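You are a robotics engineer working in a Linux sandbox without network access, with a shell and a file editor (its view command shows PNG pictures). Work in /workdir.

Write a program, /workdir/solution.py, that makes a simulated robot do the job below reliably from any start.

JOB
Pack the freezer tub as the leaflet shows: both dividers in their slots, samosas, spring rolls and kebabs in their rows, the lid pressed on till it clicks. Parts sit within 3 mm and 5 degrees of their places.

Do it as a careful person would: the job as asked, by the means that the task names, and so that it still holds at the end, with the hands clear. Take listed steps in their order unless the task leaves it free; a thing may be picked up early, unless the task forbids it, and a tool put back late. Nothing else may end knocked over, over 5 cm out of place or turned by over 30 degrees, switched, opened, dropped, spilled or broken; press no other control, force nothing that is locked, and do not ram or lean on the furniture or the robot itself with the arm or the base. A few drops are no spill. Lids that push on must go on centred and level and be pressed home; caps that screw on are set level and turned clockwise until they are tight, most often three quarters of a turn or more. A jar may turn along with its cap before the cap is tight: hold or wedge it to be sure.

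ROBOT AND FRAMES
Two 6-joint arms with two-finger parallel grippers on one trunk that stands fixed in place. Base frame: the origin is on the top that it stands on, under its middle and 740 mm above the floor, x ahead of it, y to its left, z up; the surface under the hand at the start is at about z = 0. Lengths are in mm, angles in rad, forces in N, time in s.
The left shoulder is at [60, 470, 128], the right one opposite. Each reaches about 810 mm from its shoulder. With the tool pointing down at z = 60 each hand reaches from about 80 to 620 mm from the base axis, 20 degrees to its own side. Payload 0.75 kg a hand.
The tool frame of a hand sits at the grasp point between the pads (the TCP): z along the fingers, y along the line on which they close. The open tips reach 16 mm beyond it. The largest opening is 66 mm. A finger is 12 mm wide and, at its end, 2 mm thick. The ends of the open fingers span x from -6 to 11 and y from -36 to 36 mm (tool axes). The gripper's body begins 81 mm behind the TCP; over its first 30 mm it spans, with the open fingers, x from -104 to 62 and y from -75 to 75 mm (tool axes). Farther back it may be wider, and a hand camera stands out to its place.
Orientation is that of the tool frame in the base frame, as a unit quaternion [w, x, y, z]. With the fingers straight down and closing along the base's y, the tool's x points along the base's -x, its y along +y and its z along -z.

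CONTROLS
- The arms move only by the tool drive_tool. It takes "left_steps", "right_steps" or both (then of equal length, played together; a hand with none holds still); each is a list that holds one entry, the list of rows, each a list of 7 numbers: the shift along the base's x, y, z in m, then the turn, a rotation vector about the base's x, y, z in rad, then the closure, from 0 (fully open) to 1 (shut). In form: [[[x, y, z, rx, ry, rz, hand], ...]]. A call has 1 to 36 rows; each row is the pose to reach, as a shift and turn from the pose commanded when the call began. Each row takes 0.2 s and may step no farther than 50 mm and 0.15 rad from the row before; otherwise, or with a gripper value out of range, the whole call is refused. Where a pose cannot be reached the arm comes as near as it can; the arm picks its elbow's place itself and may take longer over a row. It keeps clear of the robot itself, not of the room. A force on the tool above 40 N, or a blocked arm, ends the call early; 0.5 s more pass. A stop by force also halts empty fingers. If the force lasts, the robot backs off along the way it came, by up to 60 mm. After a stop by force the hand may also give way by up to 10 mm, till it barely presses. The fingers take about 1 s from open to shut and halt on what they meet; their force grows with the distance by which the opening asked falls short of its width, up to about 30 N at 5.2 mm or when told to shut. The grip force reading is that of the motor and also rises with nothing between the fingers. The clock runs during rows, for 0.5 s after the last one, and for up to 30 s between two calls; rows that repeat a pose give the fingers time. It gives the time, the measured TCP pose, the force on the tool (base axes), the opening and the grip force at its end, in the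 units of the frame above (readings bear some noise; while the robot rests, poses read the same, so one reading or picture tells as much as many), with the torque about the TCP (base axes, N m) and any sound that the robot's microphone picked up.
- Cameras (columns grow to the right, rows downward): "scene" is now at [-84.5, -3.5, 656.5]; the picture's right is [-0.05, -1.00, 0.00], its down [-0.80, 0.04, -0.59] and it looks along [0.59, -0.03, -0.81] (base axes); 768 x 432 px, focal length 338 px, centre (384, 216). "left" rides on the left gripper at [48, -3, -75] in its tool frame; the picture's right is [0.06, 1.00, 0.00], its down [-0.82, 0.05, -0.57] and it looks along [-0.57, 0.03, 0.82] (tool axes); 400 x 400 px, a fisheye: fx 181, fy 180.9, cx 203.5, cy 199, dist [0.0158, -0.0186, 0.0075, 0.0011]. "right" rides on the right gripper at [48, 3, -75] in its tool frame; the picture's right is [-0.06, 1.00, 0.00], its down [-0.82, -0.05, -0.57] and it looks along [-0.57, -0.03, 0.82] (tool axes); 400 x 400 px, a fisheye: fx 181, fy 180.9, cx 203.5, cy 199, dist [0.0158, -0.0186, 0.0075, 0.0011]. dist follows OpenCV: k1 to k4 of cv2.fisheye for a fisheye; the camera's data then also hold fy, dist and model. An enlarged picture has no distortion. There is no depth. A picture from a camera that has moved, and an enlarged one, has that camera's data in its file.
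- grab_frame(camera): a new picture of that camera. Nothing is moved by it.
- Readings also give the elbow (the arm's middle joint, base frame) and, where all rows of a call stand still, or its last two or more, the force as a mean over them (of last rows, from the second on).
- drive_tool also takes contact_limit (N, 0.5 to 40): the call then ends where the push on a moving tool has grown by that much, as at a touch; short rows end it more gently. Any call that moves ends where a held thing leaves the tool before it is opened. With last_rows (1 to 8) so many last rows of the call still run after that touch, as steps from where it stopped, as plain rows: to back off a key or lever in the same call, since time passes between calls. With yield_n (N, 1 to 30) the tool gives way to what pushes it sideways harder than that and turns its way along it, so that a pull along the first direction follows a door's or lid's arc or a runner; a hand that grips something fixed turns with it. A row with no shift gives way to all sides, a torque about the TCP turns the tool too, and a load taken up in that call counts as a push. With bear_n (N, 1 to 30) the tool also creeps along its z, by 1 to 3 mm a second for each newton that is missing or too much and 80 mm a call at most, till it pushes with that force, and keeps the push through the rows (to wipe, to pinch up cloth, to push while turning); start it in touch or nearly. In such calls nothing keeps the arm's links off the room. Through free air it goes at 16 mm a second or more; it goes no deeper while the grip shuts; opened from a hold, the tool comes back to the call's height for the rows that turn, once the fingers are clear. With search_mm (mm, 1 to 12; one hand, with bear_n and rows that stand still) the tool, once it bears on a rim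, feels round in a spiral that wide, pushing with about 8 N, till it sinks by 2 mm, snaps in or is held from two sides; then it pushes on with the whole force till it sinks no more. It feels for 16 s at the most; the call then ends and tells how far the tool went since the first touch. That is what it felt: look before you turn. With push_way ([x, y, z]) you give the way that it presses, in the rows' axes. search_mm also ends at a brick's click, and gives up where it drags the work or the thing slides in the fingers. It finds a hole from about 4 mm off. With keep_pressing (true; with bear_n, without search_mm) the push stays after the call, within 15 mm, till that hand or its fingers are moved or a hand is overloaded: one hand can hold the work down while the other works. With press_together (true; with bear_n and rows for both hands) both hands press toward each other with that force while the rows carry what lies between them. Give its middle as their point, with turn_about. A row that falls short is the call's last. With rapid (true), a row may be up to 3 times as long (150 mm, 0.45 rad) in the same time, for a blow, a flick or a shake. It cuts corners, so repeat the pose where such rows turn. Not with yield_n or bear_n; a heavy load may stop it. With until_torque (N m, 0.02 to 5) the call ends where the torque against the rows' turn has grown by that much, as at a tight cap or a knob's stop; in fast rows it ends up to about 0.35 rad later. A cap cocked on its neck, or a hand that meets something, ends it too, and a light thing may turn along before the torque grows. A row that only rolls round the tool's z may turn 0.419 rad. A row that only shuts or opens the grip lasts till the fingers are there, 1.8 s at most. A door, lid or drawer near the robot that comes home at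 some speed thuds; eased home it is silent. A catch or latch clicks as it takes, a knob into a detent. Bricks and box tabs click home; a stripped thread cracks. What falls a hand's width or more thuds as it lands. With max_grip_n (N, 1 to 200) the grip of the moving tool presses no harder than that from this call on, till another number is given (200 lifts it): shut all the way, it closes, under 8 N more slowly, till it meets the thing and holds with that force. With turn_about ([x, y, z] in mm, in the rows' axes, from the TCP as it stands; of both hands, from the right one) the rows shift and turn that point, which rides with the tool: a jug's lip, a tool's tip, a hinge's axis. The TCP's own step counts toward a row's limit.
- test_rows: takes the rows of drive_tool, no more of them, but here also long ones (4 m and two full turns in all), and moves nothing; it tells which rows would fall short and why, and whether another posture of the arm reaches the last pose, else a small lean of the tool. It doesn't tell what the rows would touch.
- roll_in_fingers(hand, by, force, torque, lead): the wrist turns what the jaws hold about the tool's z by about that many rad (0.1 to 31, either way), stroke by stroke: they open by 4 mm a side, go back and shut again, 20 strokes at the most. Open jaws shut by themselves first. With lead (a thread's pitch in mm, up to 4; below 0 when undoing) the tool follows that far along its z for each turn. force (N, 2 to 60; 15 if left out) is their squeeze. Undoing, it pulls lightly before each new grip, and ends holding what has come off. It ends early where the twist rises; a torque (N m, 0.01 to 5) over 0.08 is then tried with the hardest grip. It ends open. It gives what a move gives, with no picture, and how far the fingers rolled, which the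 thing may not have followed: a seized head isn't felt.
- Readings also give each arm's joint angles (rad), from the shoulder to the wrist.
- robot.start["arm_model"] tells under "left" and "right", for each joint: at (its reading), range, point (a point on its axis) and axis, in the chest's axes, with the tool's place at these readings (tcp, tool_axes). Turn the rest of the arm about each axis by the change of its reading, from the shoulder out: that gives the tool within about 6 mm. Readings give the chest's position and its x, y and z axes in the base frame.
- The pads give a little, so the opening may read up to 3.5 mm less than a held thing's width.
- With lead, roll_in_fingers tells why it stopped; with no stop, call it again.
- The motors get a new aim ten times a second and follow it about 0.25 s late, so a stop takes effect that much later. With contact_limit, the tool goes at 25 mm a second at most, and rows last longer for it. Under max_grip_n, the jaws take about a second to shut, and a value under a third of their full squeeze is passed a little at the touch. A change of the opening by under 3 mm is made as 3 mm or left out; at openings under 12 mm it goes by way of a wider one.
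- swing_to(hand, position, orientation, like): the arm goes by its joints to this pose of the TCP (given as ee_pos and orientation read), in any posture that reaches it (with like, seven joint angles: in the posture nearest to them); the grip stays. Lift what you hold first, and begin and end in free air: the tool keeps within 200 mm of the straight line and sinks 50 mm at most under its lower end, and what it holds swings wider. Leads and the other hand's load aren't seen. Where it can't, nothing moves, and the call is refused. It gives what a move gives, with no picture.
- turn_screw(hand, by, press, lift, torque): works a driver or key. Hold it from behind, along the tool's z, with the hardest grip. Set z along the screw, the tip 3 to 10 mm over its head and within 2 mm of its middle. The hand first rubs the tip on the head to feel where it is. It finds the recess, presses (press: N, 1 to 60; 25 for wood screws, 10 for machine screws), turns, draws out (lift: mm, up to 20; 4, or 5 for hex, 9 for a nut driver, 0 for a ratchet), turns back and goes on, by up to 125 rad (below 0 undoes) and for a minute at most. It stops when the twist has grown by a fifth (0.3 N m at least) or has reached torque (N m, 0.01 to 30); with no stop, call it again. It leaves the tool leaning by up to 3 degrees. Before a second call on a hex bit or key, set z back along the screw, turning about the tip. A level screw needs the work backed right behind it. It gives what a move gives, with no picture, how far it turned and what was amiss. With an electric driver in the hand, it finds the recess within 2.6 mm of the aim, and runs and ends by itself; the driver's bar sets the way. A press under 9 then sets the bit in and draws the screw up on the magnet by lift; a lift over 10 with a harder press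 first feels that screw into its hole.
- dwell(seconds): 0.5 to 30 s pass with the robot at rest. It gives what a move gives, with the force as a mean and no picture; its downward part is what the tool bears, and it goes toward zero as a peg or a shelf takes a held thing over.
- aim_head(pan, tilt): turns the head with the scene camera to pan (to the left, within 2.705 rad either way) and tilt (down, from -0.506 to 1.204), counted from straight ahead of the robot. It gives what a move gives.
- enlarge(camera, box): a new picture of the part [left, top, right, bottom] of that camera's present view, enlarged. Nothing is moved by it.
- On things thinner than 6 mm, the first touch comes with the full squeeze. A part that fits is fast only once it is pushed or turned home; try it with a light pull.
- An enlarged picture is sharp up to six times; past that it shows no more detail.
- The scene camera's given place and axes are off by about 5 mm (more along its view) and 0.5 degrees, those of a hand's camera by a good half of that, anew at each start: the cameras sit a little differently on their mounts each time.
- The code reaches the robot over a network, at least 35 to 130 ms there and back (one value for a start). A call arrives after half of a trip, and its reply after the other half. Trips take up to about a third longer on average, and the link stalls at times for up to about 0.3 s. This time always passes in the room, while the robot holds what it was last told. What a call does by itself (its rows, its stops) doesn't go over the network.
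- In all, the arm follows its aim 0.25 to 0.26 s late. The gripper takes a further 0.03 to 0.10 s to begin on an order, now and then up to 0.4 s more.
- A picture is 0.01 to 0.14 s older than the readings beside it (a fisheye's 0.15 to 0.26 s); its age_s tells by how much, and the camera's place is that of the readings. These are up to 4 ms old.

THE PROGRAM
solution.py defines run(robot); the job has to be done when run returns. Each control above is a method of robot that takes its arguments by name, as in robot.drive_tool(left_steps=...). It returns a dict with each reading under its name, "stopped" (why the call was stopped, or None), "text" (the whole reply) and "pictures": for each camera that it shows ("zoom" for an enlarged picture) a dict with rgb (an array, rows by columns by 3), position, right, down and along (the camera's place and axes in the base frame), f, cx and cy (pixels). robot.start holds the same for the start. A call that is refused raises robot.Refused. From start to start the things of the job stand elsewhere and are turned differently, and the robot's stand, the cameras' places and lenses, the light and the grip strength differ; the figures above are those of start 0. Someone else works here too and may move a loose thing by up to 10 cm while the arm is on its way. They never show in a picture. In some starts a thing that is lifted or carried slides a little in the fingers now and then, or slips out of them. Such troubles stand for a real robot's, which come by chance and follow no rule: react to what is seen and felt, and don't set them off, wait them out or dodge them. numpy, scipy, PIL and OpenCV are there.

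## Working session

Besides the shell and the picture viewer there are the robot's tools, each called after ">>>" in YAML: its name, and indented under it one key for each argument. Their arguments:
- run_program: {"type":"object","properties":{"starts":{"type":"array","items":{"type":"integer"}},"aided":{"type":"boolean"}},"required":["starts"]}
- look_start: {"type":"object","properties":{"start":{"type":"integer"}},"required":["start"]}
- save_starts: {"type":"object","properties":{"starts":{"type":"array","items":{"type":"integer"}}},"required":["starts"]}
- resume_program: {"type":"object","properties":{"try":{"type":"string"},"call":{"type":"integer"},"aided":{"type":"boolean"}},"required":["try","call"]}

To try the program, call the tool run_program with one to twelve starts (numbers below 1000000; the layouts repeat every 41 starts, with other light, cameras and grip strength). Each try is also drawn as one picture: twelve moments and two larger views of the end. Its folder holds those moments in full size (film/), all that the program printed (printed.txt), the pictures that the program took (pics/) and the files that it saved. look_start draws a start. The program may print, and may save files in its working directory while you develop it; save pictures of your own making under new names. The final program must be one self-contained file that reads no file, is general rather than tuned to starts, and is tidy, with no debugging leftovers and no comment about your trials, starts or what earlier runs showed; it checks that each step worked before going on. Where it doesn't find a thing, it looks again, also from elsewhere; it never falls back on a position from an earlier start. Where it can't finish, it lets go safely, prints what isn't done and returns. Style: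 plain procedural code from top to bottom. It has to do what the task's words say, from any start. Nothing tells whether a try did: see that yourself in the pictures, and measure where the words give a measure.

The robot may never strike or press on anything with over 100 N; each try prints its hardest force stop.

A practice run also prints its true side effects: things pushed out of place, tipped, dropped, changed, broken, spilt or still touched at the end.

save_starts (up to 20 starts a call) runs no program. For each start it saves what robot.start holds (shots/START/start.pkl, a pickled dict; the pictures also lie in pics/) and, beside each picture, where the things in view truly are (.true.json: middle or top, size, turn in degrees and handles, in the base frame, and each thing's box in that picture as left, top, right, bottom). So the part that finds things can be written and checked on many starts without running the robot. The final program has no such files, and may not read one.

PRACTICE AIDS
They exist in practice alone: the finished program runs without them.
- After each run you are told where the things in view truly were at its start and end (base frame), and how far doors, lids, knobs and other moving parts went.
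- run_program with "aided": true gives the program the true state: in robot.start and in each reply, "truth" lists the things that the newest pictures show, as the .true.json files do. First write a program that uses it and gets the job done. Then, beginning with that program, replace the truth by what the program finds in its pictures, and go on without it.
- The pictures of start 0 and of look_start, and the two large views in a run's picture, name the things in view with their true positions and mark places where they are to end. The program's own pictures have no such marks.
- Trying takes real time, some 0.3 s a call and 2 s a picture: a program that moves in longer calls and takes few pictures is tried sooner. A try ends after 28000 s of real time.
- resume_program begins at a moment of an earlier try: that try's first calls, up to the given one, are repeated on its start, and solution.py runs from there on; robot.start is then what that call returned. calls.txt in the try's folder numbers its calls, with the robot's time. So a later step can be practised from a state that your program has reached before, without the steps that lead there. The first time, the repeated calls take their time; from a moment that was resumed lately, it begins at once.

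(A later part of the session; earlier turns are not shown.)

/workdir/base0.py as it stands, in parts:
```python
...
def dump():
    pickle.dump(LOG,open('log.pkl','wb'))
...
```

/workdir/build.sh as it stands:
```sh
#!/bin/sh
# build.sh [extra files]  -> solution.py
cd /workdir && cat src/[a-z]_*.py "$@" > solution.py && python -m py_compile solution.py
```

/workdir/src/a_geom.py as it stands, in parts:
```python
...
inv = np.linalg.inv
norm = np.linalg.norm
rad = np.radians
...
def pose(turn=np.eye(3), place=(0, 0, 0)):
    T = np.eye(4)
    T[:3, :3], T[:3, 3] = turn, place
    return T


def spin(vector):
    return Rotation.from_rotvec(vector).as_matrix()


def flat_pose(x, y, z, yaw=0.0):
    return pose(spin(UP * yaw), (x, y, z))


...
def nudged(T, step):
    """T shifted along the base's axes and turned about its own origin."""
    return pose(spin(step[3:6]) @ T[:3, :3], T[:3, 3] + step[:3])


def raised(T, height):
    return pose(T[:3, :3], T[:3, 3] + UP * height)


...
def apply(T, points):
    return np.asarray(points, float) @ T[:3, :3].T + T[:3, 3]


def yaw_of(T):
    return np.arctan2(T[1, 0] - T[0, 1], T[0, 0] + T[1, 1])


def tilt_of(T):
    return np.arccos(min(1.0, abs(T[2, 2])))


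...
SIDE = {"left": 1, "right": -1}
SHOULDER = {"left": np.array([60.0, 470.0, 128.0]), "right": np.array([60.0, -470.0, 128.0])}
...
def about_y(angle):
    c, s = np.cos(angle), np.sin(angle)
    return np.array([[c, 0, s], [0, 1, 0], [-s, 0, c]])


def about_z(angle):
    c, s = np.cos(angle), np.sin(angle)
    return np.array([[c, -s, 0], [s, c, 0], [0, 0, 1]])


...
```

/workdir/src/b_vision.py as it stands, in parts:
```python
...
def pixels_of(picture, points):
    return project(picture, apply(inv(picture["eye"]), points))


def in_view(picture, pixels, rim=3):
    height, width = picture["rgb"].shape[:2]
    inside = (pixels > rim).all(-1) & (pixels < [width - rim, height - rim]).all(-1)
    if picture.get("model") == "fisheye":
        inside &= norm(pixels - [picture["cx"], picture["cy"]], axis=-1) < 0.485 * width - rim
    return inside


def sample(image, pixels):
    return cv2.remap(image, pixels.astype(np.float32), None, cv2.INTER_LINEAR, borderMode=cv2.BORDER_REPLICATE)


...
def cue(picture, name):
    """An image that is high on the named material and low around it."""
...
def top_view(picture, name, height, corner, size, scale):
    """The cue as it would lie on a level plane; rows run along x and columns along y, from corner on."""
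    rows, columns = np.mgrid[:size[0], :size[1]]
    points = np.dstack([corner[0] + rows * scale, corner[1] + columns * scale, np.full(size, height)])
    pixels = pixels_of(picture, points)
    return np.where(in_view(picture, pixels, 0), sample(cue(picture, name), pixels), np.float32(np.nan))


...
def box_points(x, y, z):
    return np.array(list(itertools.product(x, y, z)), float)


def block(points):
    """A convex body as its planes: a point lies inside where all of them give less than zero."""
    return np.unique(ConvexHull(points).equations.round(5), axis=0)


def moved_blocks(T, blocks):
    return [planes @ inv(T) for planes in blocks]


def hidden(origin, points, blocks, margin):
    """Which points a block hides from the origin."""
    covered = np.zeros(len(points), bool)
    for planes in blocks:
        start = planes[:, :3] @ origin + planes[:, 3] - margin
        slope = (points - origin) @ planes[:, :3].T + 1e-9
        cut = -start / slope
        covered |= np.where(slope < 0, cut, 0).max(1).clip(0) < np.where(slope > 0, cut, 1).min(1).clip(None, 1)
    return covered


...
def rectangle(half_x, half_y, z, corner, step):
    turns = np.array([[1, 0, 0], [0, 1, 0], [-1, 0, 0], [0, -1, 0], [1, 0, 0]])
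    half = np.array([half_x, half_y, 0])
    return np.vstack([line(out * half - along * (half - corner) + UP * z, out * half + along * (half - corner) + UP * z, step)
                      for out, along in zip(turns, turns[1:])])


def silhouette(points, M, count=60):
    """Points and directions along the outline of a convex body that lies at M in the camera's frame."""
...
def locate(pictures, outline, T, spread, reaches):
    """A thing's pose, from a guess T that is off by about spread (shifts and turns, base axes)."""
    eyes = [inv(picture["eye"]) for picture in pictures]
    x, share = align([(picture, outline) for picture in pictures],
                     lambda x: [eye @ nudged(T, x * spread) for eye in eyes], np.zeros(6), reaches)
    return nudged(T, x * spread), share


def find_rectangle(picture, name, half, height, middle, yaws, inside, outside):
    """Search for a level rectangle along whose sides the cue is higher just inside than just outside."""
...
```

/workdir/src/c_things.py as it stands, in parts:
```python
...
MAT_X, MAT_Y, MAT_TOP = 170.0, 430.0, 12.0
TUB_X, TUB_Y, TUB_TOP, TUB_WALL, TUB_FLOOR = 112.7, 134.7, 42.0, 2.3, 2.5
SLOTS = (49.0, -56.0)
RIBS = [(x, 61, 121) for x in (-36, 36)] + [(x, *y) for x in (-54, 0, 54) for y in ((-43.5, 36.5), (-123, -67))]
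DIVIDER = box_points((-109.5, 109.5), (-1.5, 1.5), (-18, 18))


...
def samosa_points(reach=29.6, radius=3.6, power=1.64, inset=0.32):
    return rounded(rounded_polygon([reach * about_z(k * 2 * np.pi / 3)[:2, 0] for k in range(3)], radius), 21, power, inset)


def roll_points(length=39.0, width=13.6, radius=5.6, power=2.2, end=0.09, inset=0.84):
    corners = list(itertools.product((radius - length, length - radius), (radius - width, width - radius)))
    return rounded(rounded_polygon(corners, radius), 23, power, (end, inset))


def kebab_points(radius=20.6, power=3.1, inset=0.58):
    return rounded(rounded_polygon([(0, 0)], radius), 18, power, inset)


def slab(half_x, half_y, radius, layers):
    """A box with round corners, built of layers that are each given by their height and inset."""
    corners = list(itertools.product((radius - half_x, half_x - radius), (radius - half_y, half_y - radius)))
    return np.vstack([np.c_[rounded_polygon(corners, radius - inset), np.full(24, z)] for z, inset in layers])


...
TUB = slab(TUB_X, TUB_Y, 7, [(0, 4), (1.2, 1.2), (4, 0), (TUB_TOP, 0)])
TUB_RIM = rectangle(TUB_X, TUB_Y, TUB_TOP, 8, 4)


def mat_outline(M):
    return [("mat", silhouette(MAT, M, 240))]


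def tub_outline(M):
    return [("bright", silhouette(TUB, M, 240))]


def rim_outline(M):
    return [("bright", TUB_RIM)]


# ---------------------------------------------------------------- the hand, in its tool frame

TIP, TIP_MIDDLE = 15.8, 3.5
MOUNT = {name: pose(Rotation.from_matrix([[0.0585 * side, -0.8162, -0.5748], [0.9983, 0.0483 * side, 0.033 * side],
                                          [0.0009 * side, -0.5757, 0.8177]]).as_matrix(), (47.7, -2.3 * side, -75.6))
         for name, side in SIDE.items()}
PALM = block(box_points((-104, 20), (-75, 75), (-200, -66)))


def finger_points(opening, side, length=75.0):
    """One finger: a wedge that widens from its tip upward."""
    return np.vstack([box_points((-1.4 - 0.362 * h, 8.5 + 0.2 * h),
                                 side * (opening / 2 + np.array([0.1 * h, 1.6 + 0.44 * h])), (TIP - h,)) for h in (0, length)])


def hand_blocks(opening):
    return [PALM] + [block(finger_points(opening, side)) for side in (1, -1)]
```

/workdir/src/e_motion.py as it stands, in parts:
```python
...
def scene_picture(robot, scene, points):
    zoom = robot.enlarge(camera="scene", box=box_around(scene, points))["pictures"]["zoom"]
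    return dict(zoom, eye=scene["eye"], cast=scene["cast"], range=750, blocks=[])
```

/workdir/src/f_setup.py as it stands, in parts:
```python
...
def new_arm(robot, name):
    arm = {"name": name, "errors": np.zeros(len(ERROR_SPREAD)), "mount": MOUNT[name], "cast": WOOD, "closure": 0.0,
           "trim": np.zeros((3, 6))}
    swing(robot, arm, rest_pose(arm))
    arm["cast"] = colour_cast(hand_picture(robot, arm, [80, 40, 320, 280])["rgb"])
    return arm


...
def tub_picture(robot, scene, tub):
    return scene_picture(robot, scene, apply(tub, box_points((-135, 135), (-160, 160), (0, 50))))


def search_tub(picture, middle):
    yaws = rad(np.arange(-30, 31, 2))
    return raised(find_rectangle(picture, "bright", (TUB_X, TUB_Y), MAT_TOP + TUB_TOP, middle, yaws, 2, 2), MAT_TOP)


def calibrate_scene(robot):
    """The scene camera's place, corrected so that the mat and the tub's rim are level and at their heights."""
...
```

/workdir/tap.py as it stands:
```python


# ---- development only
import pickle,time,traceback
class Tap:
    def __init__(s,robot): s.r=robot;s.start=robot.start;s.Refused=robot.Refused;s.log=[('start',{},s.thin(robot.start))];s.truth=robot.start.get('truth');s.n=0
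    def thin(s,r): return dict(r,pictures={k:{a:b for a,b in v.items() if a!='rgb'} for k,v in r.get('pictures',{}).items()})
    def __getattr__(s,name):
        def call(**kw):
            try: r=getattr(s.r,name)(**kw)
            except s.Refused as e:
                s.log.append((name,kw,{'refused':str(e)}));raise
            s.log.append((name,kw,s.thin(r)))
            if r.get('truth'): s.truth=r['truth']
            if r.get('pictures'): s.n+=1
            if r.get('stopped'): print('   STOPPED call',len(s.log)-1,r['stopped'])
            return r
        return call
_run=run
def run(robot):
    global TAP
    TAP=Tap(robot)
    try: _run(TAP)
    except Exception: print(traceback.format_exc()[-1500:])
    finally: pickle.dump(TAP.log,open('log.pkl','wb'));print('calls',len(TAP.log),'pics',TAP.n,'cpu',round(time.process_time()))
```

View /workdir/tmp/a.png

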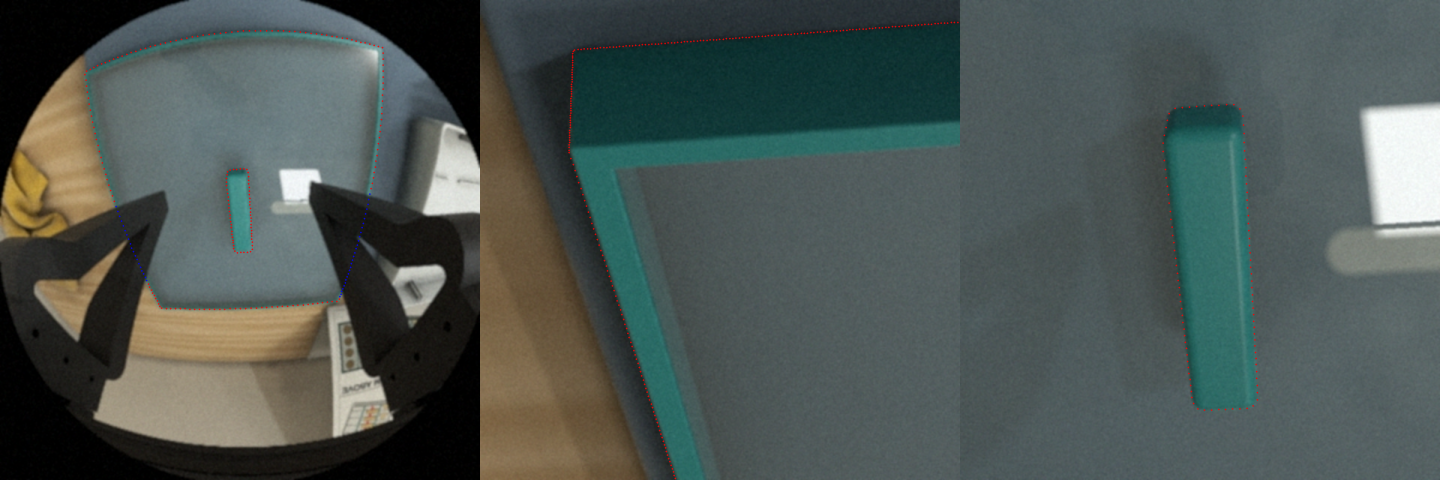

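```bash
cd /workdir && python - <<'E'
s=open('src/b_vision.py').read()
s=s.replace('''def block(points):
    """A convex body as its planes: a point lies inside where all of them give less than zero."""
    return np.unique(ConvexHull(points).equations.round(5), axis=0)
''','''def block(points):
    """A convex body as its planes: a point lies inside where all of them give less than zero."""
    return np.unique(ConvexHull(points).equations.round(5), axis=0)


def box(x, y, z):
    return np.c_[np.vstack([-np.eye(3), np.eye(3)]), [x[0], y[0], z[0], -x[1], -y[1], -z[1]]]


def surface(points, step=2.0):
    """Points spread evenly over a convex body."""
    spots = []
    for corners in points[ConvexHull(points).simplices]:
        count = int(norm(corners - np.roll(corners, 1, 0), axis=1).max() / step * 1.5) + 1
        first, second = np.triu_indices(count + 1)
        spots.append(np.c_[first, second - first, count - second] / count @ corners)
    spots = np.vstack(spots)
    return spots[np.unique((spots / step).round(), axis=0, return_index=True)[1]]
''')
s=s.replace("return [planes @ inv(T) for planes in blocks]","back = inv(T)\n    return [planes @ back for planes in blocks]")
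open('src/b_vision.py','w').write(s)
s=open('src/c_things.py').read()
s=s.replace('''DIVIDER = box_points((-109.5, 109.5), (-1.5, 1.5), (-18, 18))
''','''LID_X, LID_Y, SKIRT = 116.6, 138.7, 11.0
LEAFLET_WIDTH, LEAFLET_LEAN, LEAFLET_FOOT = 420.0, 0.423, 208.0
''')
s=s.replace('''TUB_RIM = rectangle(TUB_X, TUB_Y, TUB_TOP, 8, 4)
''','''TUB_RIM = rectangle(TUB_X, TUB_Y, TUB_TOP, 8, 4)
KNOB = slab(8, 34, 2.5, [(SKIRT, 0), (26.5, 0), (28.3, 0.7), (29, 2.4)])

SHAPES = {"divider": box_points((-109.5, 109.5), (-1.5, 1.5), (-18, 18)), "samosa": samosa_points(), "spring roll": roll_points(),
          "kebab": kebab_points(), "lid": box_points((-LID_X, LID_X), (-LID_Y, LID_Y), (0, SKIRT))}
SURFACES = {kind: surface(KNOB if kind == "lid" else points) for kind, points in SHAPES.items()}
MATERIAL = {"divider": "teal", "samosa": "pastry", "spring roll": "pastry", "kebab": "meat", "lid": "teal"}
SYMMETRY = {"divider": 2, "samosa": 3, "spring roll": 2, "kebab": 24, "lid": 2}
FOODS = ("samosa", "spring roll", "kebab")

PLACES = ([("divider", flat_pose(0, y, TUB_FLOOR + 18)) for y in SLOTS]
          + [("samosa", flat_pose(x, 91.1, TUB_FLOOR + 10.5)) for x in (72, 0, -72)]
          + [("spring roll", flat_pose(x, -3.5, TUB_FLOOR + 11.5, np.pi / 2)) for x in (81, 27, -27, -81)]
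          + [("kebab", flat_pose(x, -94.8, TUB_FLOOR + 9)) for x in (81, 27, -27, -81)]
          + [("lid", flat_pose(0, 0, TUB_TOP - SKIRT + 2))])

TUB_WALLS = ([box(sorted((side * TUB_X, side * (TUB_X - TUB_WALL))), (-TUB_Y, TUB_Y), (0, TUB_TOP)) for side in (1, -1)]
             + [box((-TUB_X, TUB_X), sorted((side * TUB_Y, side * (TUB_Y - TUB_WALL))), (0, TUB_TOP)) for side in (1, -1)])
TUB_FITTINGS = ([box((-TUB_X, TUB_X), (-TUB_Y, TUB_Y), (0, TUB_FLOOR))]
                + [box((x - 1.5, x + 1.5), y, (0, TUB_FLOOR + 4)) for x, *y in RIBS]
                + [box(x, (y - 5, y + 5), (0, 38)) for x in ((-TUB_X, -103), (103, TUB_X)) for y in SLOTS])
RACK = [box((-84, 84), (-35, 35), (0, 20))] + [box((x - 9, x + 9), (y - 5, y + 5), (0, 33)) for x in (-67, 67) for y in (-20, 20)]
MAT_SLABS = [box((-MAT_X + inset, MAT_X - inset), (-MAT_Y + inset, MAT_Y - inset), (0, top)) for inset, top in ((0, 9.5), (1.5, MAT_TOP))]
LEAFLET = [box((0, 60), (-LEAFLET_WIDTH / 2, LEAFLET_WIDTH / 2), (0, 300))]
TABLE_AND_ROBOT = ([box((-1000, 1000), (-1500, 1500), (-50, 0)), box((-40, 50), (-45, 45), (0, 700))]
                   + [box((x - half, x + half), (y - half, y + half), (0, top))
                      for x, y, _ in SHOULDER.values() for half, top in ((90, 20), (55, 190))])
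SOLIDS = {"divider": [box((-109.5, 109.5), (-1.5, 1.5), (-18, 18))],
          "lid": [box((-LID_X, LID_X), (-LID_Y, LID_Y), (0, SKIRT)), box((-8, 8), (-34, 34), (0, 29))]}


def outline_of(kind):
    count = 60 if kind in FOODS else 200
    return lambda M: [(MATERIAL[kind], silhouette(SHAPES[kind], M, count))]
''')
open('src/c_things.py','w').write(s)
E
cat > src/g_world.py <<'E'


# ---------------------------------------------------------------- what lies on the table
# The world is a dict with the poses of the mat, the tub, the rack and the leaflet, and the list of parts.
# A part is a dict with its kind, its pose T and the share of its outline that was seen.

def solids(world, without=None):
    """Everything but the food, as boxes."""
    boxes = TABLE_AND_ROBOT + moved_blocks(world["mat"], MAT_SLABS) + moved_blocks(world["leaflet"], LEAFLET)
    boxes += moved_blocks(world["tub"], TUB_WALLS + TUB_FITTINGS) + (moved_blocks(world["rack"], RACK) if "rack" in world else [])
    for part in world["parts"]:
        if part is not without:
            boxes += moved_blocks(part["T"], SOLIDS.get(part["kind"], []))
    return np.array(boxes)


def near(boxes, point, distance):
    return boxes[(boxes @ np.r_[point, 1]).max(1) < distance]


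def ground(boxes, spots):
    """The height of the highest upright box at each spot."""
    boxes = boxes[boxes[:, 5, 2] > 0.98]
    values = np.c_[spots, np.zeros(len(spots)), np.ones(len(spots))] @ boxes.transpose(0, 2, 1)
    return np.where(values[..., [0, 1, 3, 4]].max(2) < 0, -values[..., 5], 0).max(0)


def at_rest(world, kind, T):
    """How a food lies at T's spot and yaw: it leans on whatever is under its side, as low as it can."""
    level = flat_pose(*T[:2, 3], 0, yaw_of(T))
    grid = np.indices((91, 91)).reshape(2, -1).T - 45
    boxes = solids(world)
    boxes = near(boxes[boxes[:, 5, 3] > -100], np.r_[T[:2, 3], 10], 65)
    heights = ground(boxes, grid + T[:2, 3]).reshape(91, 91)
    under = apply(pose(level[:3, :3]), SURFACES[kind][SURFACES[kind][:, 2] < 3])
    best = np.zeros(2)
    for step in (0.2, 0.05, 0.015):
        tilts = best + step * np.array(list(itertools.product(range(-4, 5), repeat=2)))
        points = under @ spin(np.c_[tilts, np.zeros(len(tilts))]).transpose(0, 2, 1)
        cells = (points[..., :2].round().astype(int) + 45).clip(0, 90)
        lifts = (heights[cells[..., 0], cells[..., 1]] - points[..., 2]).max(1)
        choice = (lifts + 1.5 * norm(tilts, axis=1)).argmin()
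        best = tilts[choice]
        if not best.any() and lifts[choice] < heights[45, 45] - under[:, 2].min() + 0.5:
            break
    return nudged(level, np.r_[0, 0, lifts[choice], best, 0])


def with_walls(world, picture, without=None):
    """The picture, with the tub's walls and the dividers among the things that hide others."""
    walls = moved_blocks(world["tub"], TUB_WALLS)
    for part in world["parts"]:
        if part["kind"] == "divider" and part is not without:
            walls += moved_blocks(part["T"], SOLIDS["divider"])
    return dict(picture, blocks=picture["blocks"] + walls)


def measure(world, picture, kind, T, error, without=None):
    """The part that lies within about error (mm) of T."""
    cue(picture, MATERIAL[kind])
    picture = with_walls(world, picture, without)
    rounds = [(error, [error, 0.7 * error, 0.5 * error]), (3, [4, 3, 2]), (1.5, [2, 1.5])]
    for spread, reaches in rounds:
        if kind in FOODS:
            T = at_rest(world, kind, T)
            tilt, yaw = 0.01 + 0.3 * tilt_of(T), 1e-4 if kind == "kebab" else spread / 30
        else:
            tilt, yaw = 0.002, spread / 120
        T, share = locate([picture], outline_of(kind), T, np.array([spread, spread, 0.3 + 50 * tilt, tilt, tilt, yaw]), reaches)
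        if share < 0.15:
            break
    return {"kind": kind, "T": T, "share": share}


def candidates(picture, kind, outline, height, count):
    """The likeliest level poses of a part with this outline from above, by its material alone."""
    scale, corner, size = 2.5, np.array([40.0, -800.0]), (250, 640)
    view = top_view(picture, MATERIAL[kind], height, corner, size, scale)
    view = np.nan_to_num(view)
    half = int(norm(outline, axis=1).max() / scale) + 5
    steps = {"kebab": 1, "divider": 60}.get(kind, 24 // SYMMETRY[kind])
    yaws, scores = np.arange(steps) / steps * 2 * np.pi / SYMMETRY[kind], []
    for yaw in yaws:
        inside = np.zeros((2 * half + 1,) * 2, np.float32)
        corners = (outline @ about_z(yaw)[:2, :2].T / scale + half)[:, ::-1]
        cv2.fillConvexPoly(inside, cv2.convexHull((corners * 8).round().astype(np.int32)), 1, shift=3)
        ring = cv2.dilate(inside, np.ones((9, 9))) - cv2.dilate(inside, np.ones((3, 3)))
        scores.append(cv2.filter2D(view, -1, inside / inside.sum() - ring / ring.sum()))
    best, turn, poses = np.max(scores, 0), np.argmax(scores, 0), []
    while len(poses) < count and best.max() > 0.3:
        row, column = np.unravel_index(best.argmax(), size)
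        poses.append(flat_pose(*corner + scale * np.array([row, column]), height, yaws[turn[row, column]]))
        cv2.circle(best, (int(column), int(row)), 9, 0, -1)
    return poses


def distinct(parts):
    """The best seen parts, no two at one spot and no more of a kind than the leaflet lists."""
    kept = []
    for part in sorted(parts, key=lambda part: -part["share"]):
        rivals = [other for other in kept if (other["kind"] in FOODS and part["kind"] in FOODS) or other["kind"] == part["kind"]]
        if (part["share"] > 0.5 and lacking(kept, part["kind"])
                and all(norm((other["T"] - part["T"])[:2, 3]) > 22 for other in rivals)):
            kept.append(part)
    return kept


def lacking(parts, kind):
    return [listed for listed, _ in PLACES].count(kind) - [part["kind"] for part in parts].count(kind)


def search(world, picture, kind):
    """The parts of a kind that a picture shows anywhere."""
    if kind == "lid":
        guesses = [raised(find_rectangle(picture, "teal", (LID_X - 2, LID_Y - 2), MAT_TOP + SKIRT, (350, y), rad(np.arange(0, 180, 2)), 0, 6), MAT_TOP)
                   for y in (-400, 0)]
    elif kind == "divider":
        guesses = candidates(picture, kind, box_points((-109, 109), (-7, 7), (0,))[:, :2], 38, 4)
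    else:
        guesses = candidates(picture, kind, SHAPES[kind][:, :2], 20, 7)
    return [measure(world, picture, kind, T, 8) for T in guesses]


def find_leaflet(picture, mat):
    """The leaflet's foot is a whitish band behind the mat."""
    y, z = np.meshgrid(np.arange(-500, 500, 2.0), np.arange(15, 60, 3.0))
    frame = mat @ pose(about_y(LEAFLET_LEAN), (LEAFLET_FOOT, 0, 0))
    white = sample(cue(picture, "mat"), pixels_of(picture, apply(frame, np.dstack([0 * y, y, z])))).mean(0)
    rise, width = np.convolve(white, [1] * 8 + [-1] * 8, "same"), int(LEAFLET_WIDTH / 2)
    return frame @ flat_pose(0, y[0, (rise[8:-8 - width] - rise[8 + width:-8]).argmax() + 8] + LEAFLET_WIDTH / 2, 0)


def find_tub(robot, world):
    """Look at the tub with the scene camera, and search for it if it has been moved. Returns the picture."""
    for attempt in range(3):
        picture = tub_picture(robot, world["scene"], world["tub"])
        tub, share = locate([picture], rim_outline, world["tub"], np.array([4, 4, 1e-3, 1e-5, 1e-5, 0.03]), (6, 4, 2, 1.5))
        if share > 0.7 or attempt == 2:
            break
        wide = scene_picture(robot, world["scene"], apply(world["tub"], box_points((-230, 230), (-280, 280), (0,))))
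        world["tub"] = search_tub(wide, world["tub"][:3, 3])
    world["tub"] = tub
    return picture


def best_view(pictures, T):
    """The picture that shows a spot largest, unless it is at its rim."""
    return max(pictures, key=lambda picture: picture["f"] * in_view(picture, pixels_of(picture, T[:3, 3]), 45))


def identify(world, pictures):
    """Find the parts again where they were; search for those that are not there."""
    parts, world["parts"] = world["parts"], []
    for kinds in (("divider",), ("lid",), FOODS):
        found = distinct([measure(world, best_view(pictures, part["T"]), part["kind"], part["T"], 4) for part in parts if part["kind"] in kinds])
        for kind, picture in itertools.product(kinds, pictures):
            if lacking([part for part in found if part["share"] > 0.75], kind):
                found = distinct(found + search(world, picture, kind))
        world["parts"] += found


def survey(robot, world):
    pictures = [find_tub(robot, world)] + table_pictures(robot, world["scene"])
    identify(world, pictures)
    return pictures
E
python - <<'E'
s=open('/workdir/src/f_setup.py').read()
s=s.replace('''def search_tub(''','''def table_pictures(robot, scene):
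    return [scene_picture(robot, scene, box_points((80, 600), y, (0,))) for y in ((-130, 520), (-660, 60))]


def search_tub(''')
open('/workdir/src/f_setup.py','w').write(s)
E
cat > x6.py <<'E'
def run(robot):
    arms={n:new_arm(robot,n) for n in SIDE}
    scene,mat,tub,share=calibrate_scene(robot)
    ps=[tub_picture(robot,scene,tub)]+table_pictures(robot,scene)
    pickle.dump((scene,mat,tub,share,ps,robot.start['truth']),open('survey.pkl','wb'))
E
./build.sh x6.py tap.py; time python -c "import dev"
```

```text
real	0m0.525s
user	0m0.647s
sys	0m0.036s
```

>>> run_program:
  starts: [1,2,4,9,10,13,15,16,18,19]
  aided: true

```text
start 1: the program ran to its end; ended at 5 s after 12 calls; force stops 0; side effects: none; picture: runs/015_start1/film.png
truly, at the start (base frame, mm): freezer tub middle [402.0, -8.0, 33.0], turned -90.0 degrees; teal divider middle [245.0, -8.0, 38.0], turned -90.0 degrees; teal divider middle [205.0, -8.0, 38.0], turned -90.0 degrees; samosa middle [136.0, 288.0, 11.0], turned 169.0 degrees; samosa middle [517.0, 362.0, 23.0], turned -157.0 degrees; samosa middle [513.0, 268.0, 23.0], turned 149.0 degrees; spring roll middle [435.0, 380.0, 24.0], turned -87.0 degrees; spring roll middle [365.0, 380.0, 24.0], turned -94.0 degrees; spring roll middle [279.0, 332.0, 24.0], turned -106.0 degrees; spring roll middle [165.0, 164.0, 20.0], turned 136.0 degrees; kebab middle [482.0, 170.0, 21.0], turned 137.0 degrees; kebab middle [385.0, 187.0, 21.0], turned -20.0 degrees; kebab middle [140.0, 75.0, 9.0], turned 149.0 degrees; kebab middle [282.0, 206.0, 21.0], turned -99.0 degrees; clear lid middle [340.0, -339.0, 27.0], turned 14.0 degrees; yellow napkin middle [386.0, -594.0, 18.0], its own corners [[355.0, -617.0, 1.0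], [272.0, -558.0, 13.0], [461.0, -622.0, 18.0], [483.0, -660.0, 1.0]], 20% lying open
truly, at the end (base frame, mm): freezer tub middle [402.0, -8.0, 33.0], turned -90.0 degrees; teal divider middle [245.0, -8.0, 38.0], turned -90.0 degrees; teal divider middle [205.0, -8.0, 38.0], turned -90.0 degrees; samosa middle [136.0, 288.0, 11.0], turned 169.0 degrees; samosa middle [517.0, 362.0, 23.0], turned -157.0 degrees; samosa middle [513.0, 268.0, 23.0], turned 149.0 degrees; spring roll middle [435.0, 380.0, 24.0], turned -87.0 degrees; spring roll middle [365.0, 380.0, 24.0], turned -94.0 degrees; spring roll middle [279.0, 332.0, 24.0], turned -106.0 degrees; spring roll middle [165.0, 164.0, 20.0], turned 136.0 degrees; kebab middle [482.0, 170.0, 21.0], turned 137.0 degrees; kebab middle [385.0, 187.0, 21.0], turned -20.0 degrees; kebab middle [140.0, 75.0, 9.0], turned 149.0 degrees; kebab middle [282.0, 206.0, 21.0], turned -99.0 degrees; clear lid middle [340.0, -339.0, 27.0], turned 14.0 degrees; yellow napkin middle [386.0, -594.0, 18.0], its own corners [[355.0, -617.0, 1.0], [272.0, -558.0, 13.0], [461.0, -622.0, 18.0], [483.0, -660.0, 1.0]], 20% lying open
calls 13 pics 9 cpu 1

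start 2: the program ran to its end; ended at 5 s after 12 calls; force stops 0; side effects: none; picture: runs/015_start2/film.png
truly, at the start (base frame, mm): freezer tub middle [402.0, -8.0, 33.0], turned -90.0 degrees; teal divider middle [245.0, -8.0, 38.0], turned -90.0 degrees; teal divider middle [205.0, -8.0, 38.0], turned -90.0 degrees; samosa middle [253.0, 276.0, 23.0], turned -82.0 degrees; samosa middle [366.0, 291.0, 23.0], turned 27.0 degrees; samosa middle [468.0, 317.0, 23.0], turned 77.0 degrees; spring roll middle [516.0, 419.0, 24.0], turned -102.0 degrees; spring roll middle [552.0, 287.0, 12.0], turned 107.0 degrees; spring roll middle [271.0, 386.0, 24.0], turned -88.0 degrees; spring roll middle [132.0, 306.0, 12.0], turned 61.0 degrees; kebab middle [465.0, 187.0, 21.0], turned -90.0 degrees; kebab middle [396.0, 173.0, 21.0], turned -112.0 degrees; kebab middle [116.0, 177.0, 9.0], turned 69.0 degrees; kebab middle [140.0, 22.0, 9.0], turned -119.0 degrees; clear lid middle [309.0, -293.0, 27.0], turned 180.0 degrees; yellow napkin middle [386.0, -594.0, 18.0], its own corners [[355.0, -617.0, 1.0], [272.0, -558.0, 13.0], [461.0, -622.0, 18.0], [483.0, -660.0, 1.0]], 20% lying open
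truly, at the end (base frame, mm): freezer tub middle [402.0, -8.0, 33.0], turned -90.0 degrees; teal divider middle [245.0, -8.0, 38.0], turned -90.0 degrees; teal divider middle [205.0, -8.0, 38.0], turned -90.0 degrees; samosa middle [253.0, 276.0, 23.0], turned -82.0 degrees; samosa middle [366.0, 291.0, 23.0], turned 27.0 degrees; samosa middle [468.0, 317.0, 23.0], turned 77.0 degrees; spring roll middle [516.0, 419.0, 24.0], turned -102.0 degrees; spring roll middle [552.0, 287.0, 12.0], turned 107.0 degrees; spring roll middle [271.0, 386.0, 24.0], turned -88.0 degrees; spring roll middle [132.0, 306.0, 12.0], turned 61.0 degrees; kebab middle [465.0, 187.0, 21.0], turned -90.0 degrees; kebab middle [396.0, 173.0, 21.0], turned -112.0 degrees; kebab middle [116.0, 177.0, 9.0], turned 69.0 degrees; kebab middle [140.0, 22.0, 9.0], turned -119.0 degrees; clear lid middle [309.0, -293.0, 27.0], turned 180.0 degrees; yellow napkin middle [386.0, -594.0, 18.0], its own corners [[355.0, -617.0, 1.0], [272.0, -558.0, 13.0], [461.0, -622.0, 18.0], [483.0, -660.0, 1.0]], 20% lying open
calls 13 pics 9 cpu 1

start 4: the program ran to its end; ended at 5 s after 12 calls; force stops 0; side effects: none; picture: runs/015_start4/film.png
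truly, at the start (base frame, mm): freezer tub middle [402.0, -58.0, 33.0], turned -90.0 degrees; teal divider middle [245.0, -58.0, 38.0], turned -90.0 degrees; teal divider middle [205.0, -58.0, 38.0], turned -90.0 degrees; samosa middle [126.0, 314.0, 11.0], turned -37.0 degrees; samosa middle [353.0, 223.0, 23.0], turned -102.0 degrees; samosa middle [453.0, 226.0, 23.0], turned -86.0 degrees; spring roll middle [396.0, 335.0, 24.0], turned 143.0 degrees; spring roll middle [538.0, 255.0, 19.0], turned 55.0 degrees; spring roll middle [272.0, 359.0, 24.0], turned -91.0 degrees; spring roll middle [288.0, 154.0, 24.0], turned 180.0 degrees; kebab middle [454.0, 136.0, 21.0], turned 93.0 degrees; kebab middle [385.0, 137.0, 21.0], turned -20.0 degrees; kebab middle [155.0, 209.0, 9.0], turned -139.0 degrees; kebab middle [199.0, 101.0, 21.0], turned -63.0 degrees; clear lid middle [350.0, -350.0, 27.0], turned 0.0 degrees; yellow napkin middle [386.0, -644.0, 18.0], its own corners [[355.0, -667.0, 1.0], [272.0, -608.0, 13.0], [461.0, -672.0, 18.0], [483.0, -710.0, 1.0]], 20% lying open
truly, at the end (base frame, mm): freezer tub middle [402.0, -58.0, 33.0], turned -90.0 degrees; teal divider middle [245.0, -58.0, 38.0], turned -90.0 degrees; teal divider middle [205.0, -58.0, 38.0], turned -90.0 degrees; samosa middle [126.0, 314.0, 11.0], turned -37.0 degrees; samosa middle [353.0, 223.0, 23.0], turned -102.0 degrees; samosa middle [453.0, 226.0, 23.0], turned -86.0 degrees; spring roll middle [396.0, 335.0, 24.0], turned 143.0 degrees; spring roll middle [538.0, 255.0, 19.0], turned 55.0 degrees; spring roll middle [272.0, 359.0, 24.0], turned -91.0 degrees; spring roll middle [288.0, 154.0, 24.0], turned 180.0 degrees; kebab middle [454.0, 136.0, 21.0], turned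 93.0 degrees; kebab middle [385.0, 137.0, 21.0], turned -20.0 degrees; kebab middle [155.0, 209.0, 9.0], turned -139.0 degrees; kebab middle [199.0, 101.0, 21.0], turned -63.0 degrees; clear lid middle [350.0, -350.0, 27.0], turned 0.0 degrees; yellow napkin middle [386.0, -644.0, 18.0], its own corners [[355.0, -667.0, 1.0], [272.0, -608.0, 13.0], [461.0, -672.0, 18.0], [483.0, -710.0, 1.0]], 20% lying open
calls 13 pics 9 cpu 1

start 9: the program ran to its end; ended at 5 s after 12 calls; force stops 0; side effects: none; picture: runs/015_start9/film.png
truly, at the start (base frame, mm): freezer tub middle [402.0, -108.0, 33.0], turned -90.0 degrees; teal divider middle [245.0, -108.0, 38.0], turned -90.0 degrees; teal divider middle [205.0, -108.0, 38.0], turned -90.0 degrees; samosa middle [147.0, 339.0, 11.0], turned 10.0 degrees; samosa middle [369.0, 168.0, 23.0], turned -122.0 degrees; samosa middle [504.0, 174.0, 23.0], turned 28.0 degrees; spring roll middle [455.0, 264.0, 24.0], turned -6.0 degrees; spring roll middle [365.0, 280.0, 24.0], turned -94.0 degrees; spring roll middle [295.0, 280.0, 24.0], turned -88.0 degrees; spring roll middle [231.0, 154.0, 24.0], turned -18.0 degrees; kebab middle [465.0, 87.0, 21.0], turned -90.0 degrees; kebab middle [365.0, 69.0, 21.0], turned 128.0 degrees; kebab middle [270.0, 75.0, 21.0], turned -156.0 degrees; kebab middle [150.0, 115.0, 9.0], turned 65.0 degrees; clear lid middle [308.0, -435.0, 27.0], turned 109.0 degrees; yellow napkin middle [386.0, -694.0, 18.0], its own corners [[355.0, -717.0, 1.0], [272.0, -658.0, 13.0], [461.0, -722.0, 18.0], [483.0, -760.0, 1.0]], 20% lying open
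truly, at the end (base frame, mm): freezer tub middle [402.0, -108.0, 33.0], turned -90.0 degrees; teal divider middle [245.0, -108.0, 38.0], turned -90.0 degrees; teal divider middle [205.0, -108.0, 38.0], turned -90.0 degrees; samosa middle [147.0, 339.0, 11.0], turned 10.0 degrees; samosa middle [369.0, 168.0, 23.0], turned -122.0 degrees; samosa middle [504.0, 174.0, 23.0], turned 28.0 degrees; spring roll middle [455.0, 264.0, 24.0], turned -6.0 degrees; spring roll middle [365.0, 280.0, 24.0], turned -94.0 degrees; spring roll middle [295.0, 280.0, 24.0], turned -88.0 degrees; spring roll middle [231.0, 154.0, 24.0], turned -18.0 degrees; kebab middle [465.0, 87.0, 21.0], turned -90.0 degrees; kebab middle [365.0, 69.0, 21.0], turned 128.0 degrees; kebab middle [270.0, 75.0, 21.0], turned -156.0 degrees; kebab middle [150.0, 115.0, 9.0], turned 65.0 degrees; clear lid middle [308.0, -435.0, 27.0], turned 109.0 degrees; yellow napkin middle [386.0, -694.0, 18.0], its own corners [[355.0, -717.0, 1.0], [272.0, -658.0, 13.0], [461.0, -722.0, 18.0], [483.0, -760.0, 1.0]], 20% lying open
calls 13 pics 9 cpu 1

start 10: the program ran to its end; ended at 6 s after 12 calls; force stops 0; side effects: none; picture: runs/015_start10/film.png
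truly, at the start (base frame, mm): freezer tub middle [402.0, -108.0, 33.0], turned -90.0 degrees; teal divider middle [245.0, -108.0, 38.0], turned -90.0 degrees; teal divider middle [205.0, -108.0, 38.0], turned -90.0 degrees; samosa middle [223.0, 153.0, 23.0], turned -154.0 degrees; samosa middle [541.0, 222.0, 12.0], turned -176.0 degrees; samosa middle [535.0, 308.0, 13.0], turned -11.0 degrees; spring roll middle [436.0, 177.0, 24.0], turned -176.0 degrees; spring roll middle [364.0, 262.0, 24.0], turned 177.0 degrees; spring roll middle [270.0, 260.0, 24.0], turned 25.0 degrees; spring roll middle [172.0, 252.0, 21.0], turned 135.0 degrees; kebab middle [465.0, 117.0, 21.0], turned 91.0 degrees; kebab middle [359.0, 101.0, 21.0], turned 106.0 degrees; kebab middle [201.0, 49.0, 21.0], turned 130.0 degrees; kebab middle [136.0, -78.0, 9.0], turned -103.0 degrees; clear lid middle [350.0, -436.0, 27.0], turned -104.0 degrees; yellow napkin middle [386.0, -694.0, 18.0], its own corners [[355.0, -717.0, 1.0], [272.0, -658.0, 13.0], [461.0, -722.0, 18.0], [483.0, -760.0, 1.0]], 20% lying open
truly, at the end (base frame, mm): freezer tub middle [402.0, -108.0, 33.0], turned -90.0 degrees; teal divider middle [245.0, -108.0, 38.0], turned -90.0 degrees; teal divider middle [205.0, -108.0, 38.0], turned -90.0 degrees; samosa middle [223.0, 153.0, 23.0], turned -154.0 degrees; samosa middle [541.0, 222.0, 12.0], turned -176.0 degrees; samosa middle [535.0, 308.0, 13.0], turned -11.0 degrees; spring roll middle [436.0, 177.0, 24.0], turned -176.0 degrees; spring roll middle [364.0, 262.0, 24.0], turned 177.0 degrees; spring roll middle [270.0, 260.0, 24.0], turned 25.0 degrees; spring roll middle [172.0, 252.0, 21.0], turned 135.0 degrees; kebab middle [465.0, 117.0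, 21.0], turned 91.0 degrees; kebab middle [359.0, 101.0, 21.0], turned 106.0 degrees; kebab middle [201.0, 49.0, 21.0], turned 130.0 degrees; kebab middle [136.0, -78.0, 9.0], turned -103.0 degrees; clear lid middle [350.0, -436.0, 27.0], turned -104.0 degrees; yellow napkin middle [386.0, -694.0, 18.0], its own corners [[355.0, -717.0, 1.0], [272.0, -658.0, 13.0], [461.0, -722.0, 18.0], [483.0, -760.0, 1.0]], 20% lying open
calls 13 pics 9 cpu 1

start 13: the program ran to its end; ended at 6 s after 12 calls; force stops 0; side effects: none; picture: runs/015_start13/film.png
truly, at the start (base frame, mm): freezer tub middle [402.0, -58.0, 33.0], turned -90.0 degrees; teal divider middle [245.0, -58.0, 38.0], turned -90.0 degrees; teal divider middle [205.0, -58.0, 38.0], turned -90.0 degrees; samosa middle [131.0, 80.0, 11.0], turned -33.0 degrees; samosa middle [353.0, 223.0, 23.0], turned -102.0 degrees; samosa middle [453.0, 226.0, 23.0], turned -86.0 degrees; spring roll middle [370.0, 362.0, 24.0], turned 140.0 degrees; spring roll middle [540.0, 296.0, 19.0], turned 149.0 degrees; spring roll middle [234.0, 112.0, 24.0], turned 116.0 degrees; spring roll middle [198.0, 313.0, 24.0], turned 156.0 degrees; kebab middle [492.0, 157.0, 21.0], turned -96.0 degrees; kebab middle [425.0, 120.0, 21.0], turned 108.0 degrees; kebab middle [116.0, 286.0, 9.0], turned -158.0 degrees; kebab middle [173.0, 236.0, 18.0], turned 96.0 degrees; clear lid middle [350.0, -350.0, 27.0], turned 0.0 degrees; yellow napkin middle [386.0, -644.0, 18.0], its own corners [[355.0, -667.0, 1.0], [272.0, -608.0, 13.0], [461.0, -672.0, 18.0], [483.0, -710.0, 1.0]], 20% lying open
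truly, at the end (base frame, mm): freezer tub middle [402.0, -58.0, 33.0], turned -90.0 degrees; teal divider middle [245.0, -58.0, 38.0], turned -90.0 degrees; teal divider middle [205.0, -58.0, 38.0], turned -90.0 degrees; samosa middle [131.0, 80.0, 11.0], turned -33.0 degrees; samosa middle [353.0, 223.0, 23.0], turned -102.0 degrees; samosa middle [453.0, 226.0, 23.0], turned -86.0 degrees; spring roll middle [370.0, 362.0, 24.0], turned 140.0 degrees; spring roll middle [540.0, 296.0, 19.0], turned 149.0 degrees; spring roll middle [234.0, 112.0, 24.0], turned 116.0 degrees; spring roll middle [198.0, 313.0, 24.0], turned 156.0 degrees; kebab middle [492.0, 157.0, 21.0], turned -96.0 degrees; kebab middle [425.0, 120.0, 21.0], turned 108.0 degrees; kebab middle [116.0, 286.0, 9.0], turned -158.0 degrees; kebab middle [173.0, 236.0, 18.0], turned 96.0 degrees; clear lid middle [350.0, -350.0, 27.0], turned 0.0 degrees; yellow napkin middle [386.0, -644.0, 18.0], its own corners [[355.0, -667.0, 1.0], [272.0, -608.0, 13.0], [461.0, -672.0, 18.0], [483.0, -710.0, 1.0]], 20% lying open
calls 13 pics 9 cpu 1

start 15: the program ran to its end; ended at 5 s after 12 calls; force stops 0; side effects: none; picture: runs/015_start15/film.png
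truly, at the start (base frame, mm): freezer tub middle [402.0, -8.0, 33.0], turned -90.0 degrees; teal divider middle [245.0, -8.0, 38.0], turned -90.0 degrees; teal divider middle [205.0, -8.0, 38.0], turned -90.0 degrees; samosa middle [123.0, 46.0, 11.0], turned 156.0 degrees; samosa middle [359.0, 353.0, 23.0], turned 91.0 degrees; samosa middle [436.0, 393.0, 23.0], turned 95.0 degrees; spring roll middle [538.0, 376.0, 19.0], turned 38.0 degrees; spring roll middle [537.0, 292.0, 20.0], turned -176.0 degrees; spring roll middle [302.0, 470.0, 12.0], turned -6.0 degrees; spring roll middle [206.0, 336.0, 24.0], turned -108.0 degrees; kebab middle [502.0, 182.0, 21.0], turned -2.0 degrees; kebab middle [381.0, 169.0, 21.0], turned 46.0 degrees; kebab middle [163.0, 215.0, 15.0], turned 129.0 degrees; kebab middle [281.0, 330.0, 21.0], turned 50.0 degrees; clear lid middle [350.0, -300.0, 27.0], turned 0.0 degrees; yellow napkin middle [386.0, -594.0, 18.0], its own corners [[355.0, -617.0, 1.0], [272.0, -558.0, 13.0], [461.0, -622.0, 18.0], [483.0, -660.0, 1.0]], 20% lying open
truly, at the end (base frame, mm): freezer tub middle [402.0, -8.0, 33.0], turned -90.0 degrees; teal divider middle [245.0, -8.0, 38.0], turned -90.0 degrees; teal divider middle [205.0, -8.0, 38.0], turned -90.0 degrees; samosa middle [123.0, 46.0, 11.0], turned 156.0 degrees; samosa middle [359.0, 353.0, 23.0], turned 91.0 degrees; samosa middle [436.0, 393.0, 23.0], turned 95.0 degrees; spring roll middle [538.0, 376.0, 19.0], turned 38.0 degrees; spring roll middle [537.0, 292.0, 20.0], turned -176.0 degrees; spring roll middle [302.0, 470.0, 12.0], turned -6.0 degrees; spring roll middle [206.0, 336.0, 24.0], turned -108.0 degrees; kebab middle [502.0, 182.0, 21.0], turned -2.0 degrees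; kebab middle [381.0, 169.0, 21.0], turned 46.0 degrees; kebab middle [163.0, 215.0, 15.0], turned 129.0 degrees; kebab middle [281.0, 330.0, 21.0], turned 50.0 degrees; clear lid middle [350.0, -300.0, 27.0], turned 0.0 degrees; yellow napkin middle [386.0, -594.0, 18.0], its own corners [[355.0, -617.0, 1.0], [272.0, -558.0, 13.0], [461.0, -622.0, 18.0], [483.0, -660.0, 1.0]], 20% lying open
calls 13 pics 9 cpu 1

start 16: the program ran to its end; ended at 5 s after 12 calls; force stops 0; side effects: none; picture: runs/015_start16/film.png
truly, at the start (base frame, mm): freezer tub middle [402.0, -108.0, 33.0], turned -90.0 degrees; teal divider middle [245.0, -108.0, 38.0], turned -90.0 degrees; teal divider middle [205.0, -108.0, 38.0], turned -90.0 degrees; samosa middle [106.0, -70.0, 11.0], turned 68.0 degrees; samosa middle [383.0, 186.0, 23.0], turned 163.0 degrees; samosa middle [543.0, 181.0, 14.0], turned 105.0 degrees; spring roll middle [435.0, 280.0, 24.0], turned -87.0 degrees; spring roll middle [535.0, 286.0, 20.0], turned 30.0 degrees; spring roll middle [287.0, 339.0, 21.0], turned -73.0 degrees; spring roll middle [130.0, 205.0, 12.0], turned -92.0 degrees; kebab middle [503.0, 71.0, 21.0], turned -93.0 degrees; kebab middle [403.0, 84.0, 21.0], turned -64.0 degrees; kebab middle [183.0, 311.0, 21.0], turned -53.0 degrees; kebab middle [297.0, 195.0, 21.0], turned 95.0 degrees; clear lid middle [350.0, -400.0, 27.0], turned 0.0 degrees; yellow napkin middle [386.0, -694.0, 18.0], its own corners [[355.0, -717.0, 1.0], [272.0, -658.0, 13.0], [461.0, -722.0, 18.0], [483.0, -760.0, 1.0]], 20% lying open
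truly, at the end (base frame, mm): freezer tub middle [402.0, -108.0, 33.0], turned -90.0 degrees; teal divider middle [245.0, -108.0, 38.0], turned -90.0 degrees; teal divider middle [205.0, -108.0, 38.0], turned -90.0 degrees; samosa middle [106.0, -70.0, 11.0], turned 68.0 degrees; samosa middle [383.0, 186.0, 23.0], turned 163.0 degrees; samosa middle [543.0, 181.0, 14.0], turned 105.0 degrees; spring roll middle [435.0, 280.0, 24.0], turned -87.0 degrees; spring roll middle [535.0, 286.0, 20.0], turned 30.0 degrees; spring roll middle [287.0, 339.0, 21.0], turned -73.0 degrees; spring roll middle [130.0, 205.0, 12.0], turned -92.0 degrees; kebab middle [503.0, 71.0, 21.0], turned -93.0 degrees; kebab middle [403.0, 84.0, 21.0], turned -64.0 degrees; kebab middle [183.0, 311.0, 21.0], turned -53.0 degrees; kebab middle [297.0, 195.0, 21.0], turned 95.0 degrees; clear lid middle [350.0, -400.0, 27.0], turned 0.0 degrees; yellow napkin middle [386.0, -694.0, 18.0], its own corners [[355.0, -717.0, 1.0], [272.0, -658.0, 13.0], [461.0, -722.0, 18.0], [483.0, -760.0, 1.0]], 20% lying open
calls 13 pics 9 cpu 1

start 18: the program ran to its end; ended at 4 s after 12 calls; force stops 0; side effects: none; picture: runs/015_start18/film.png
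truly, at the start (base frame, mm): freezer tub middle [402.0, -8.0, 33.0], turned -90.0 degrees; teal divider middle [245.0, -8.0, 38.0], turned -90.0 degrees; teal divider middle [205.0, -8.0, 38.0], turned -90.0 degrees; samosa middle [149.0, 328.0, 11.0], turned -159.0 degrees; samosa middle [353.0, 273.0, 23.0], turned -102.0 degrees; samosa middle [545.0, 277.0, 13.0], turned -46.0 degrees; spring roll middle [517.0, 393.0, 24.0], turned 94.0 degrees; spring roll middle [382.0, 394.0, 24.0], turned 112.0 degrees; spring roll middle [240.0, 441.0, 21.0], turned 104.0 degrees; spring roll middle [212.0, 237.0, 24.0], turned 42.0 degrees; kebab middle [465.0, 187.0, 21.0], turned -90.0 degrees; kebab middle [385.0, 187.0, 21.0], turned -20.0 degrees; kebab middle [128.0, 36.0, 9.0], turned 45.0 degrees; kebab middle [128.0, 145.0, 9.0], turned -136.0 degrees; clear lid middle [350.0, -300.0, 27.0], turned 0.0 degrees; yellow napkin middle [386.0, -594.0, 18.0], its own corners [[355.0, -617.0, 1.0], [272.0, -558.0, 13.0], [461.0, -622.0, 18.0], [483.0, -660.0, 1.0]], 20% lying open
truly, at the end (base frame, mm): freezer tub middle [402.0, -8.0, 33.0], turned -90.0 degrees; teal divider middle [245.0, -8.0, 38.0], turned -90.0 degrees; teal divider middle [205.0, -8.0, 38.0], turned -90.0 degrees; samosa middle [149.0, 328.0, 11.0], turned -159.0 degrees; samosa middle [353.0, 273.0, 23.0], turned -102.0 degrees; samosa middle [545.0, 277.0, 13.0], turned -46.0 degrees; spring roll middle [517.0, 393.0, 24.0], turned 94.0 degrees; spring roll middle [382.0, 394.0, 24.0], turned 112.0 degrees; spring roll middle [240.0, 441.0, 21.0], turned 104.0 degrees; spring roll middle [212.0, 237.0, 24.0], turned 42.0 degrees; kebab middle [465.0, 187.0, 21.0], turned -90.0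 degrees; kebab middle [385.0, 187.0, 21.0], turned -20.0 degrees; kebab middle [128.0, 36.0, 9.0], turned 45.0 degrees; kebab middle [128.0, 145.0, 9.0], turned -136.0 degrees; clear lid middle [350.0, -300.0, 27.0], turned 0.0 degrees; yellow napkin middle [386.0, -594.0, 18.0], its own corners [[355.0, -617.0, 1.0], [272.0, -558.0, 13.0], [461.0, -622.0, 18.0], [483.0, -660.0, 1.0]], 20% lying open
calls 13 pics 9 cpu 1

start 19: the program ran to its end; ended at 5 s after 12 calls; force stops 0; side effects: none; picture: runs/015_start19/film.png
truly, at the start (base frame, mm): freezer tub middle [402.0, -108.0, 33.0], turned -90.0 degrees; teal divider middle [245.0, -108.0, 38.0], turned -90.0 degrees; teal divider middle [205.0, -108.0, 38.0], turned -90.0 degrees; samosa middle [188.0, 81.0, 23.0], turned 175.0 degrees; samosa middle [525.0, 303.0, 22.0], turned 86.0 degrees; samosa middle [532.0, 182.0, 18.0], turned 154.0 degrees; spring roll middle [418.0, 192.0, 24.0], turned 92.0 degrees; spring roll middle [414.0, 309.0, 24.0], turned 174.0 degrees; spring roll middle [260.0, 301.0, 24.0], turned 15.0 degrees; spring roll middle [118.0, 137.0, 12.0], turned -81.0 degrees; kebab middle [433.0, 70.0, 21.0], turned -175.0 degrees; kebab middle [352.0, 72.0, 21.0], turned -131.0 degrees; kebab middle [128.0, -19.0, 9.0], turned 122.0 degrees; kebab middle [131.0, 278.0, 9.0], turned 129.0 degrees; clear lid middle [350.0, -400.0, 27.0], turned 0.0 degrees; yellow napkin middle [386.0, -694.0, 18.0], its own corners [[355.0, -717.0, 1.0], [272.0, -658.0, 13.0], [461.0, -722.0, 18.0], [483.0, -760.0, 1.0]], 20% lying open
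truly, at the end (base frame, mm): freezer tub middle [402.0, -108.0, 33.0], turned -90.0 degrees; teal divider middle [245.0, -108.0, 38.0], turned -90.0 degrees; teal divider middle [205.0, -108.0, 38.0], turned -90.0 degrees; samosa middle [188.0, 81.0, 23.0], turned 175.0 degrees; samosa middle [525.0, 303.0, 22.0], turned 86.0 degrees; samosa middle [532.0, 182.0, 18.0], turned 154.0 degrees; spring roll middle [418.0, 192.0, 24.0], turned 92.0 degrees; spring roll middle [414.0, 309.0, 24.0], turned 174.0 degrees; spring roll middle [260.0, 301.0, 24.0], turned 15.0 degrees; spring roll middle [118.0, 137.0, 12.0], turned -81.0 degrees; kebab middle [433.0, 70.0, 21.0], turned -175.0 degrees; kebab middle [352.0, 72.0, 21.0], turned -131.0 degrees; kebab middle [128.0, -19.0, 9.0], turned 122.0 degrees; kebab middle [131.0, 278.0, 9.0], turned 129.0 degrees; clear lid middle [350.0, -400.0, 27.0], turned 0.0 degrees; yellow napkin middle [386.0, -694.0, 18.0], its own corners [[355.0, -717.0, 1.0], [272.0, -658.0, 13.0], [461.0, -722.0, 18.0], [483.0, -760.0, 1.0]], 20% lying open
calls 13 pics 9 cpu 1
```

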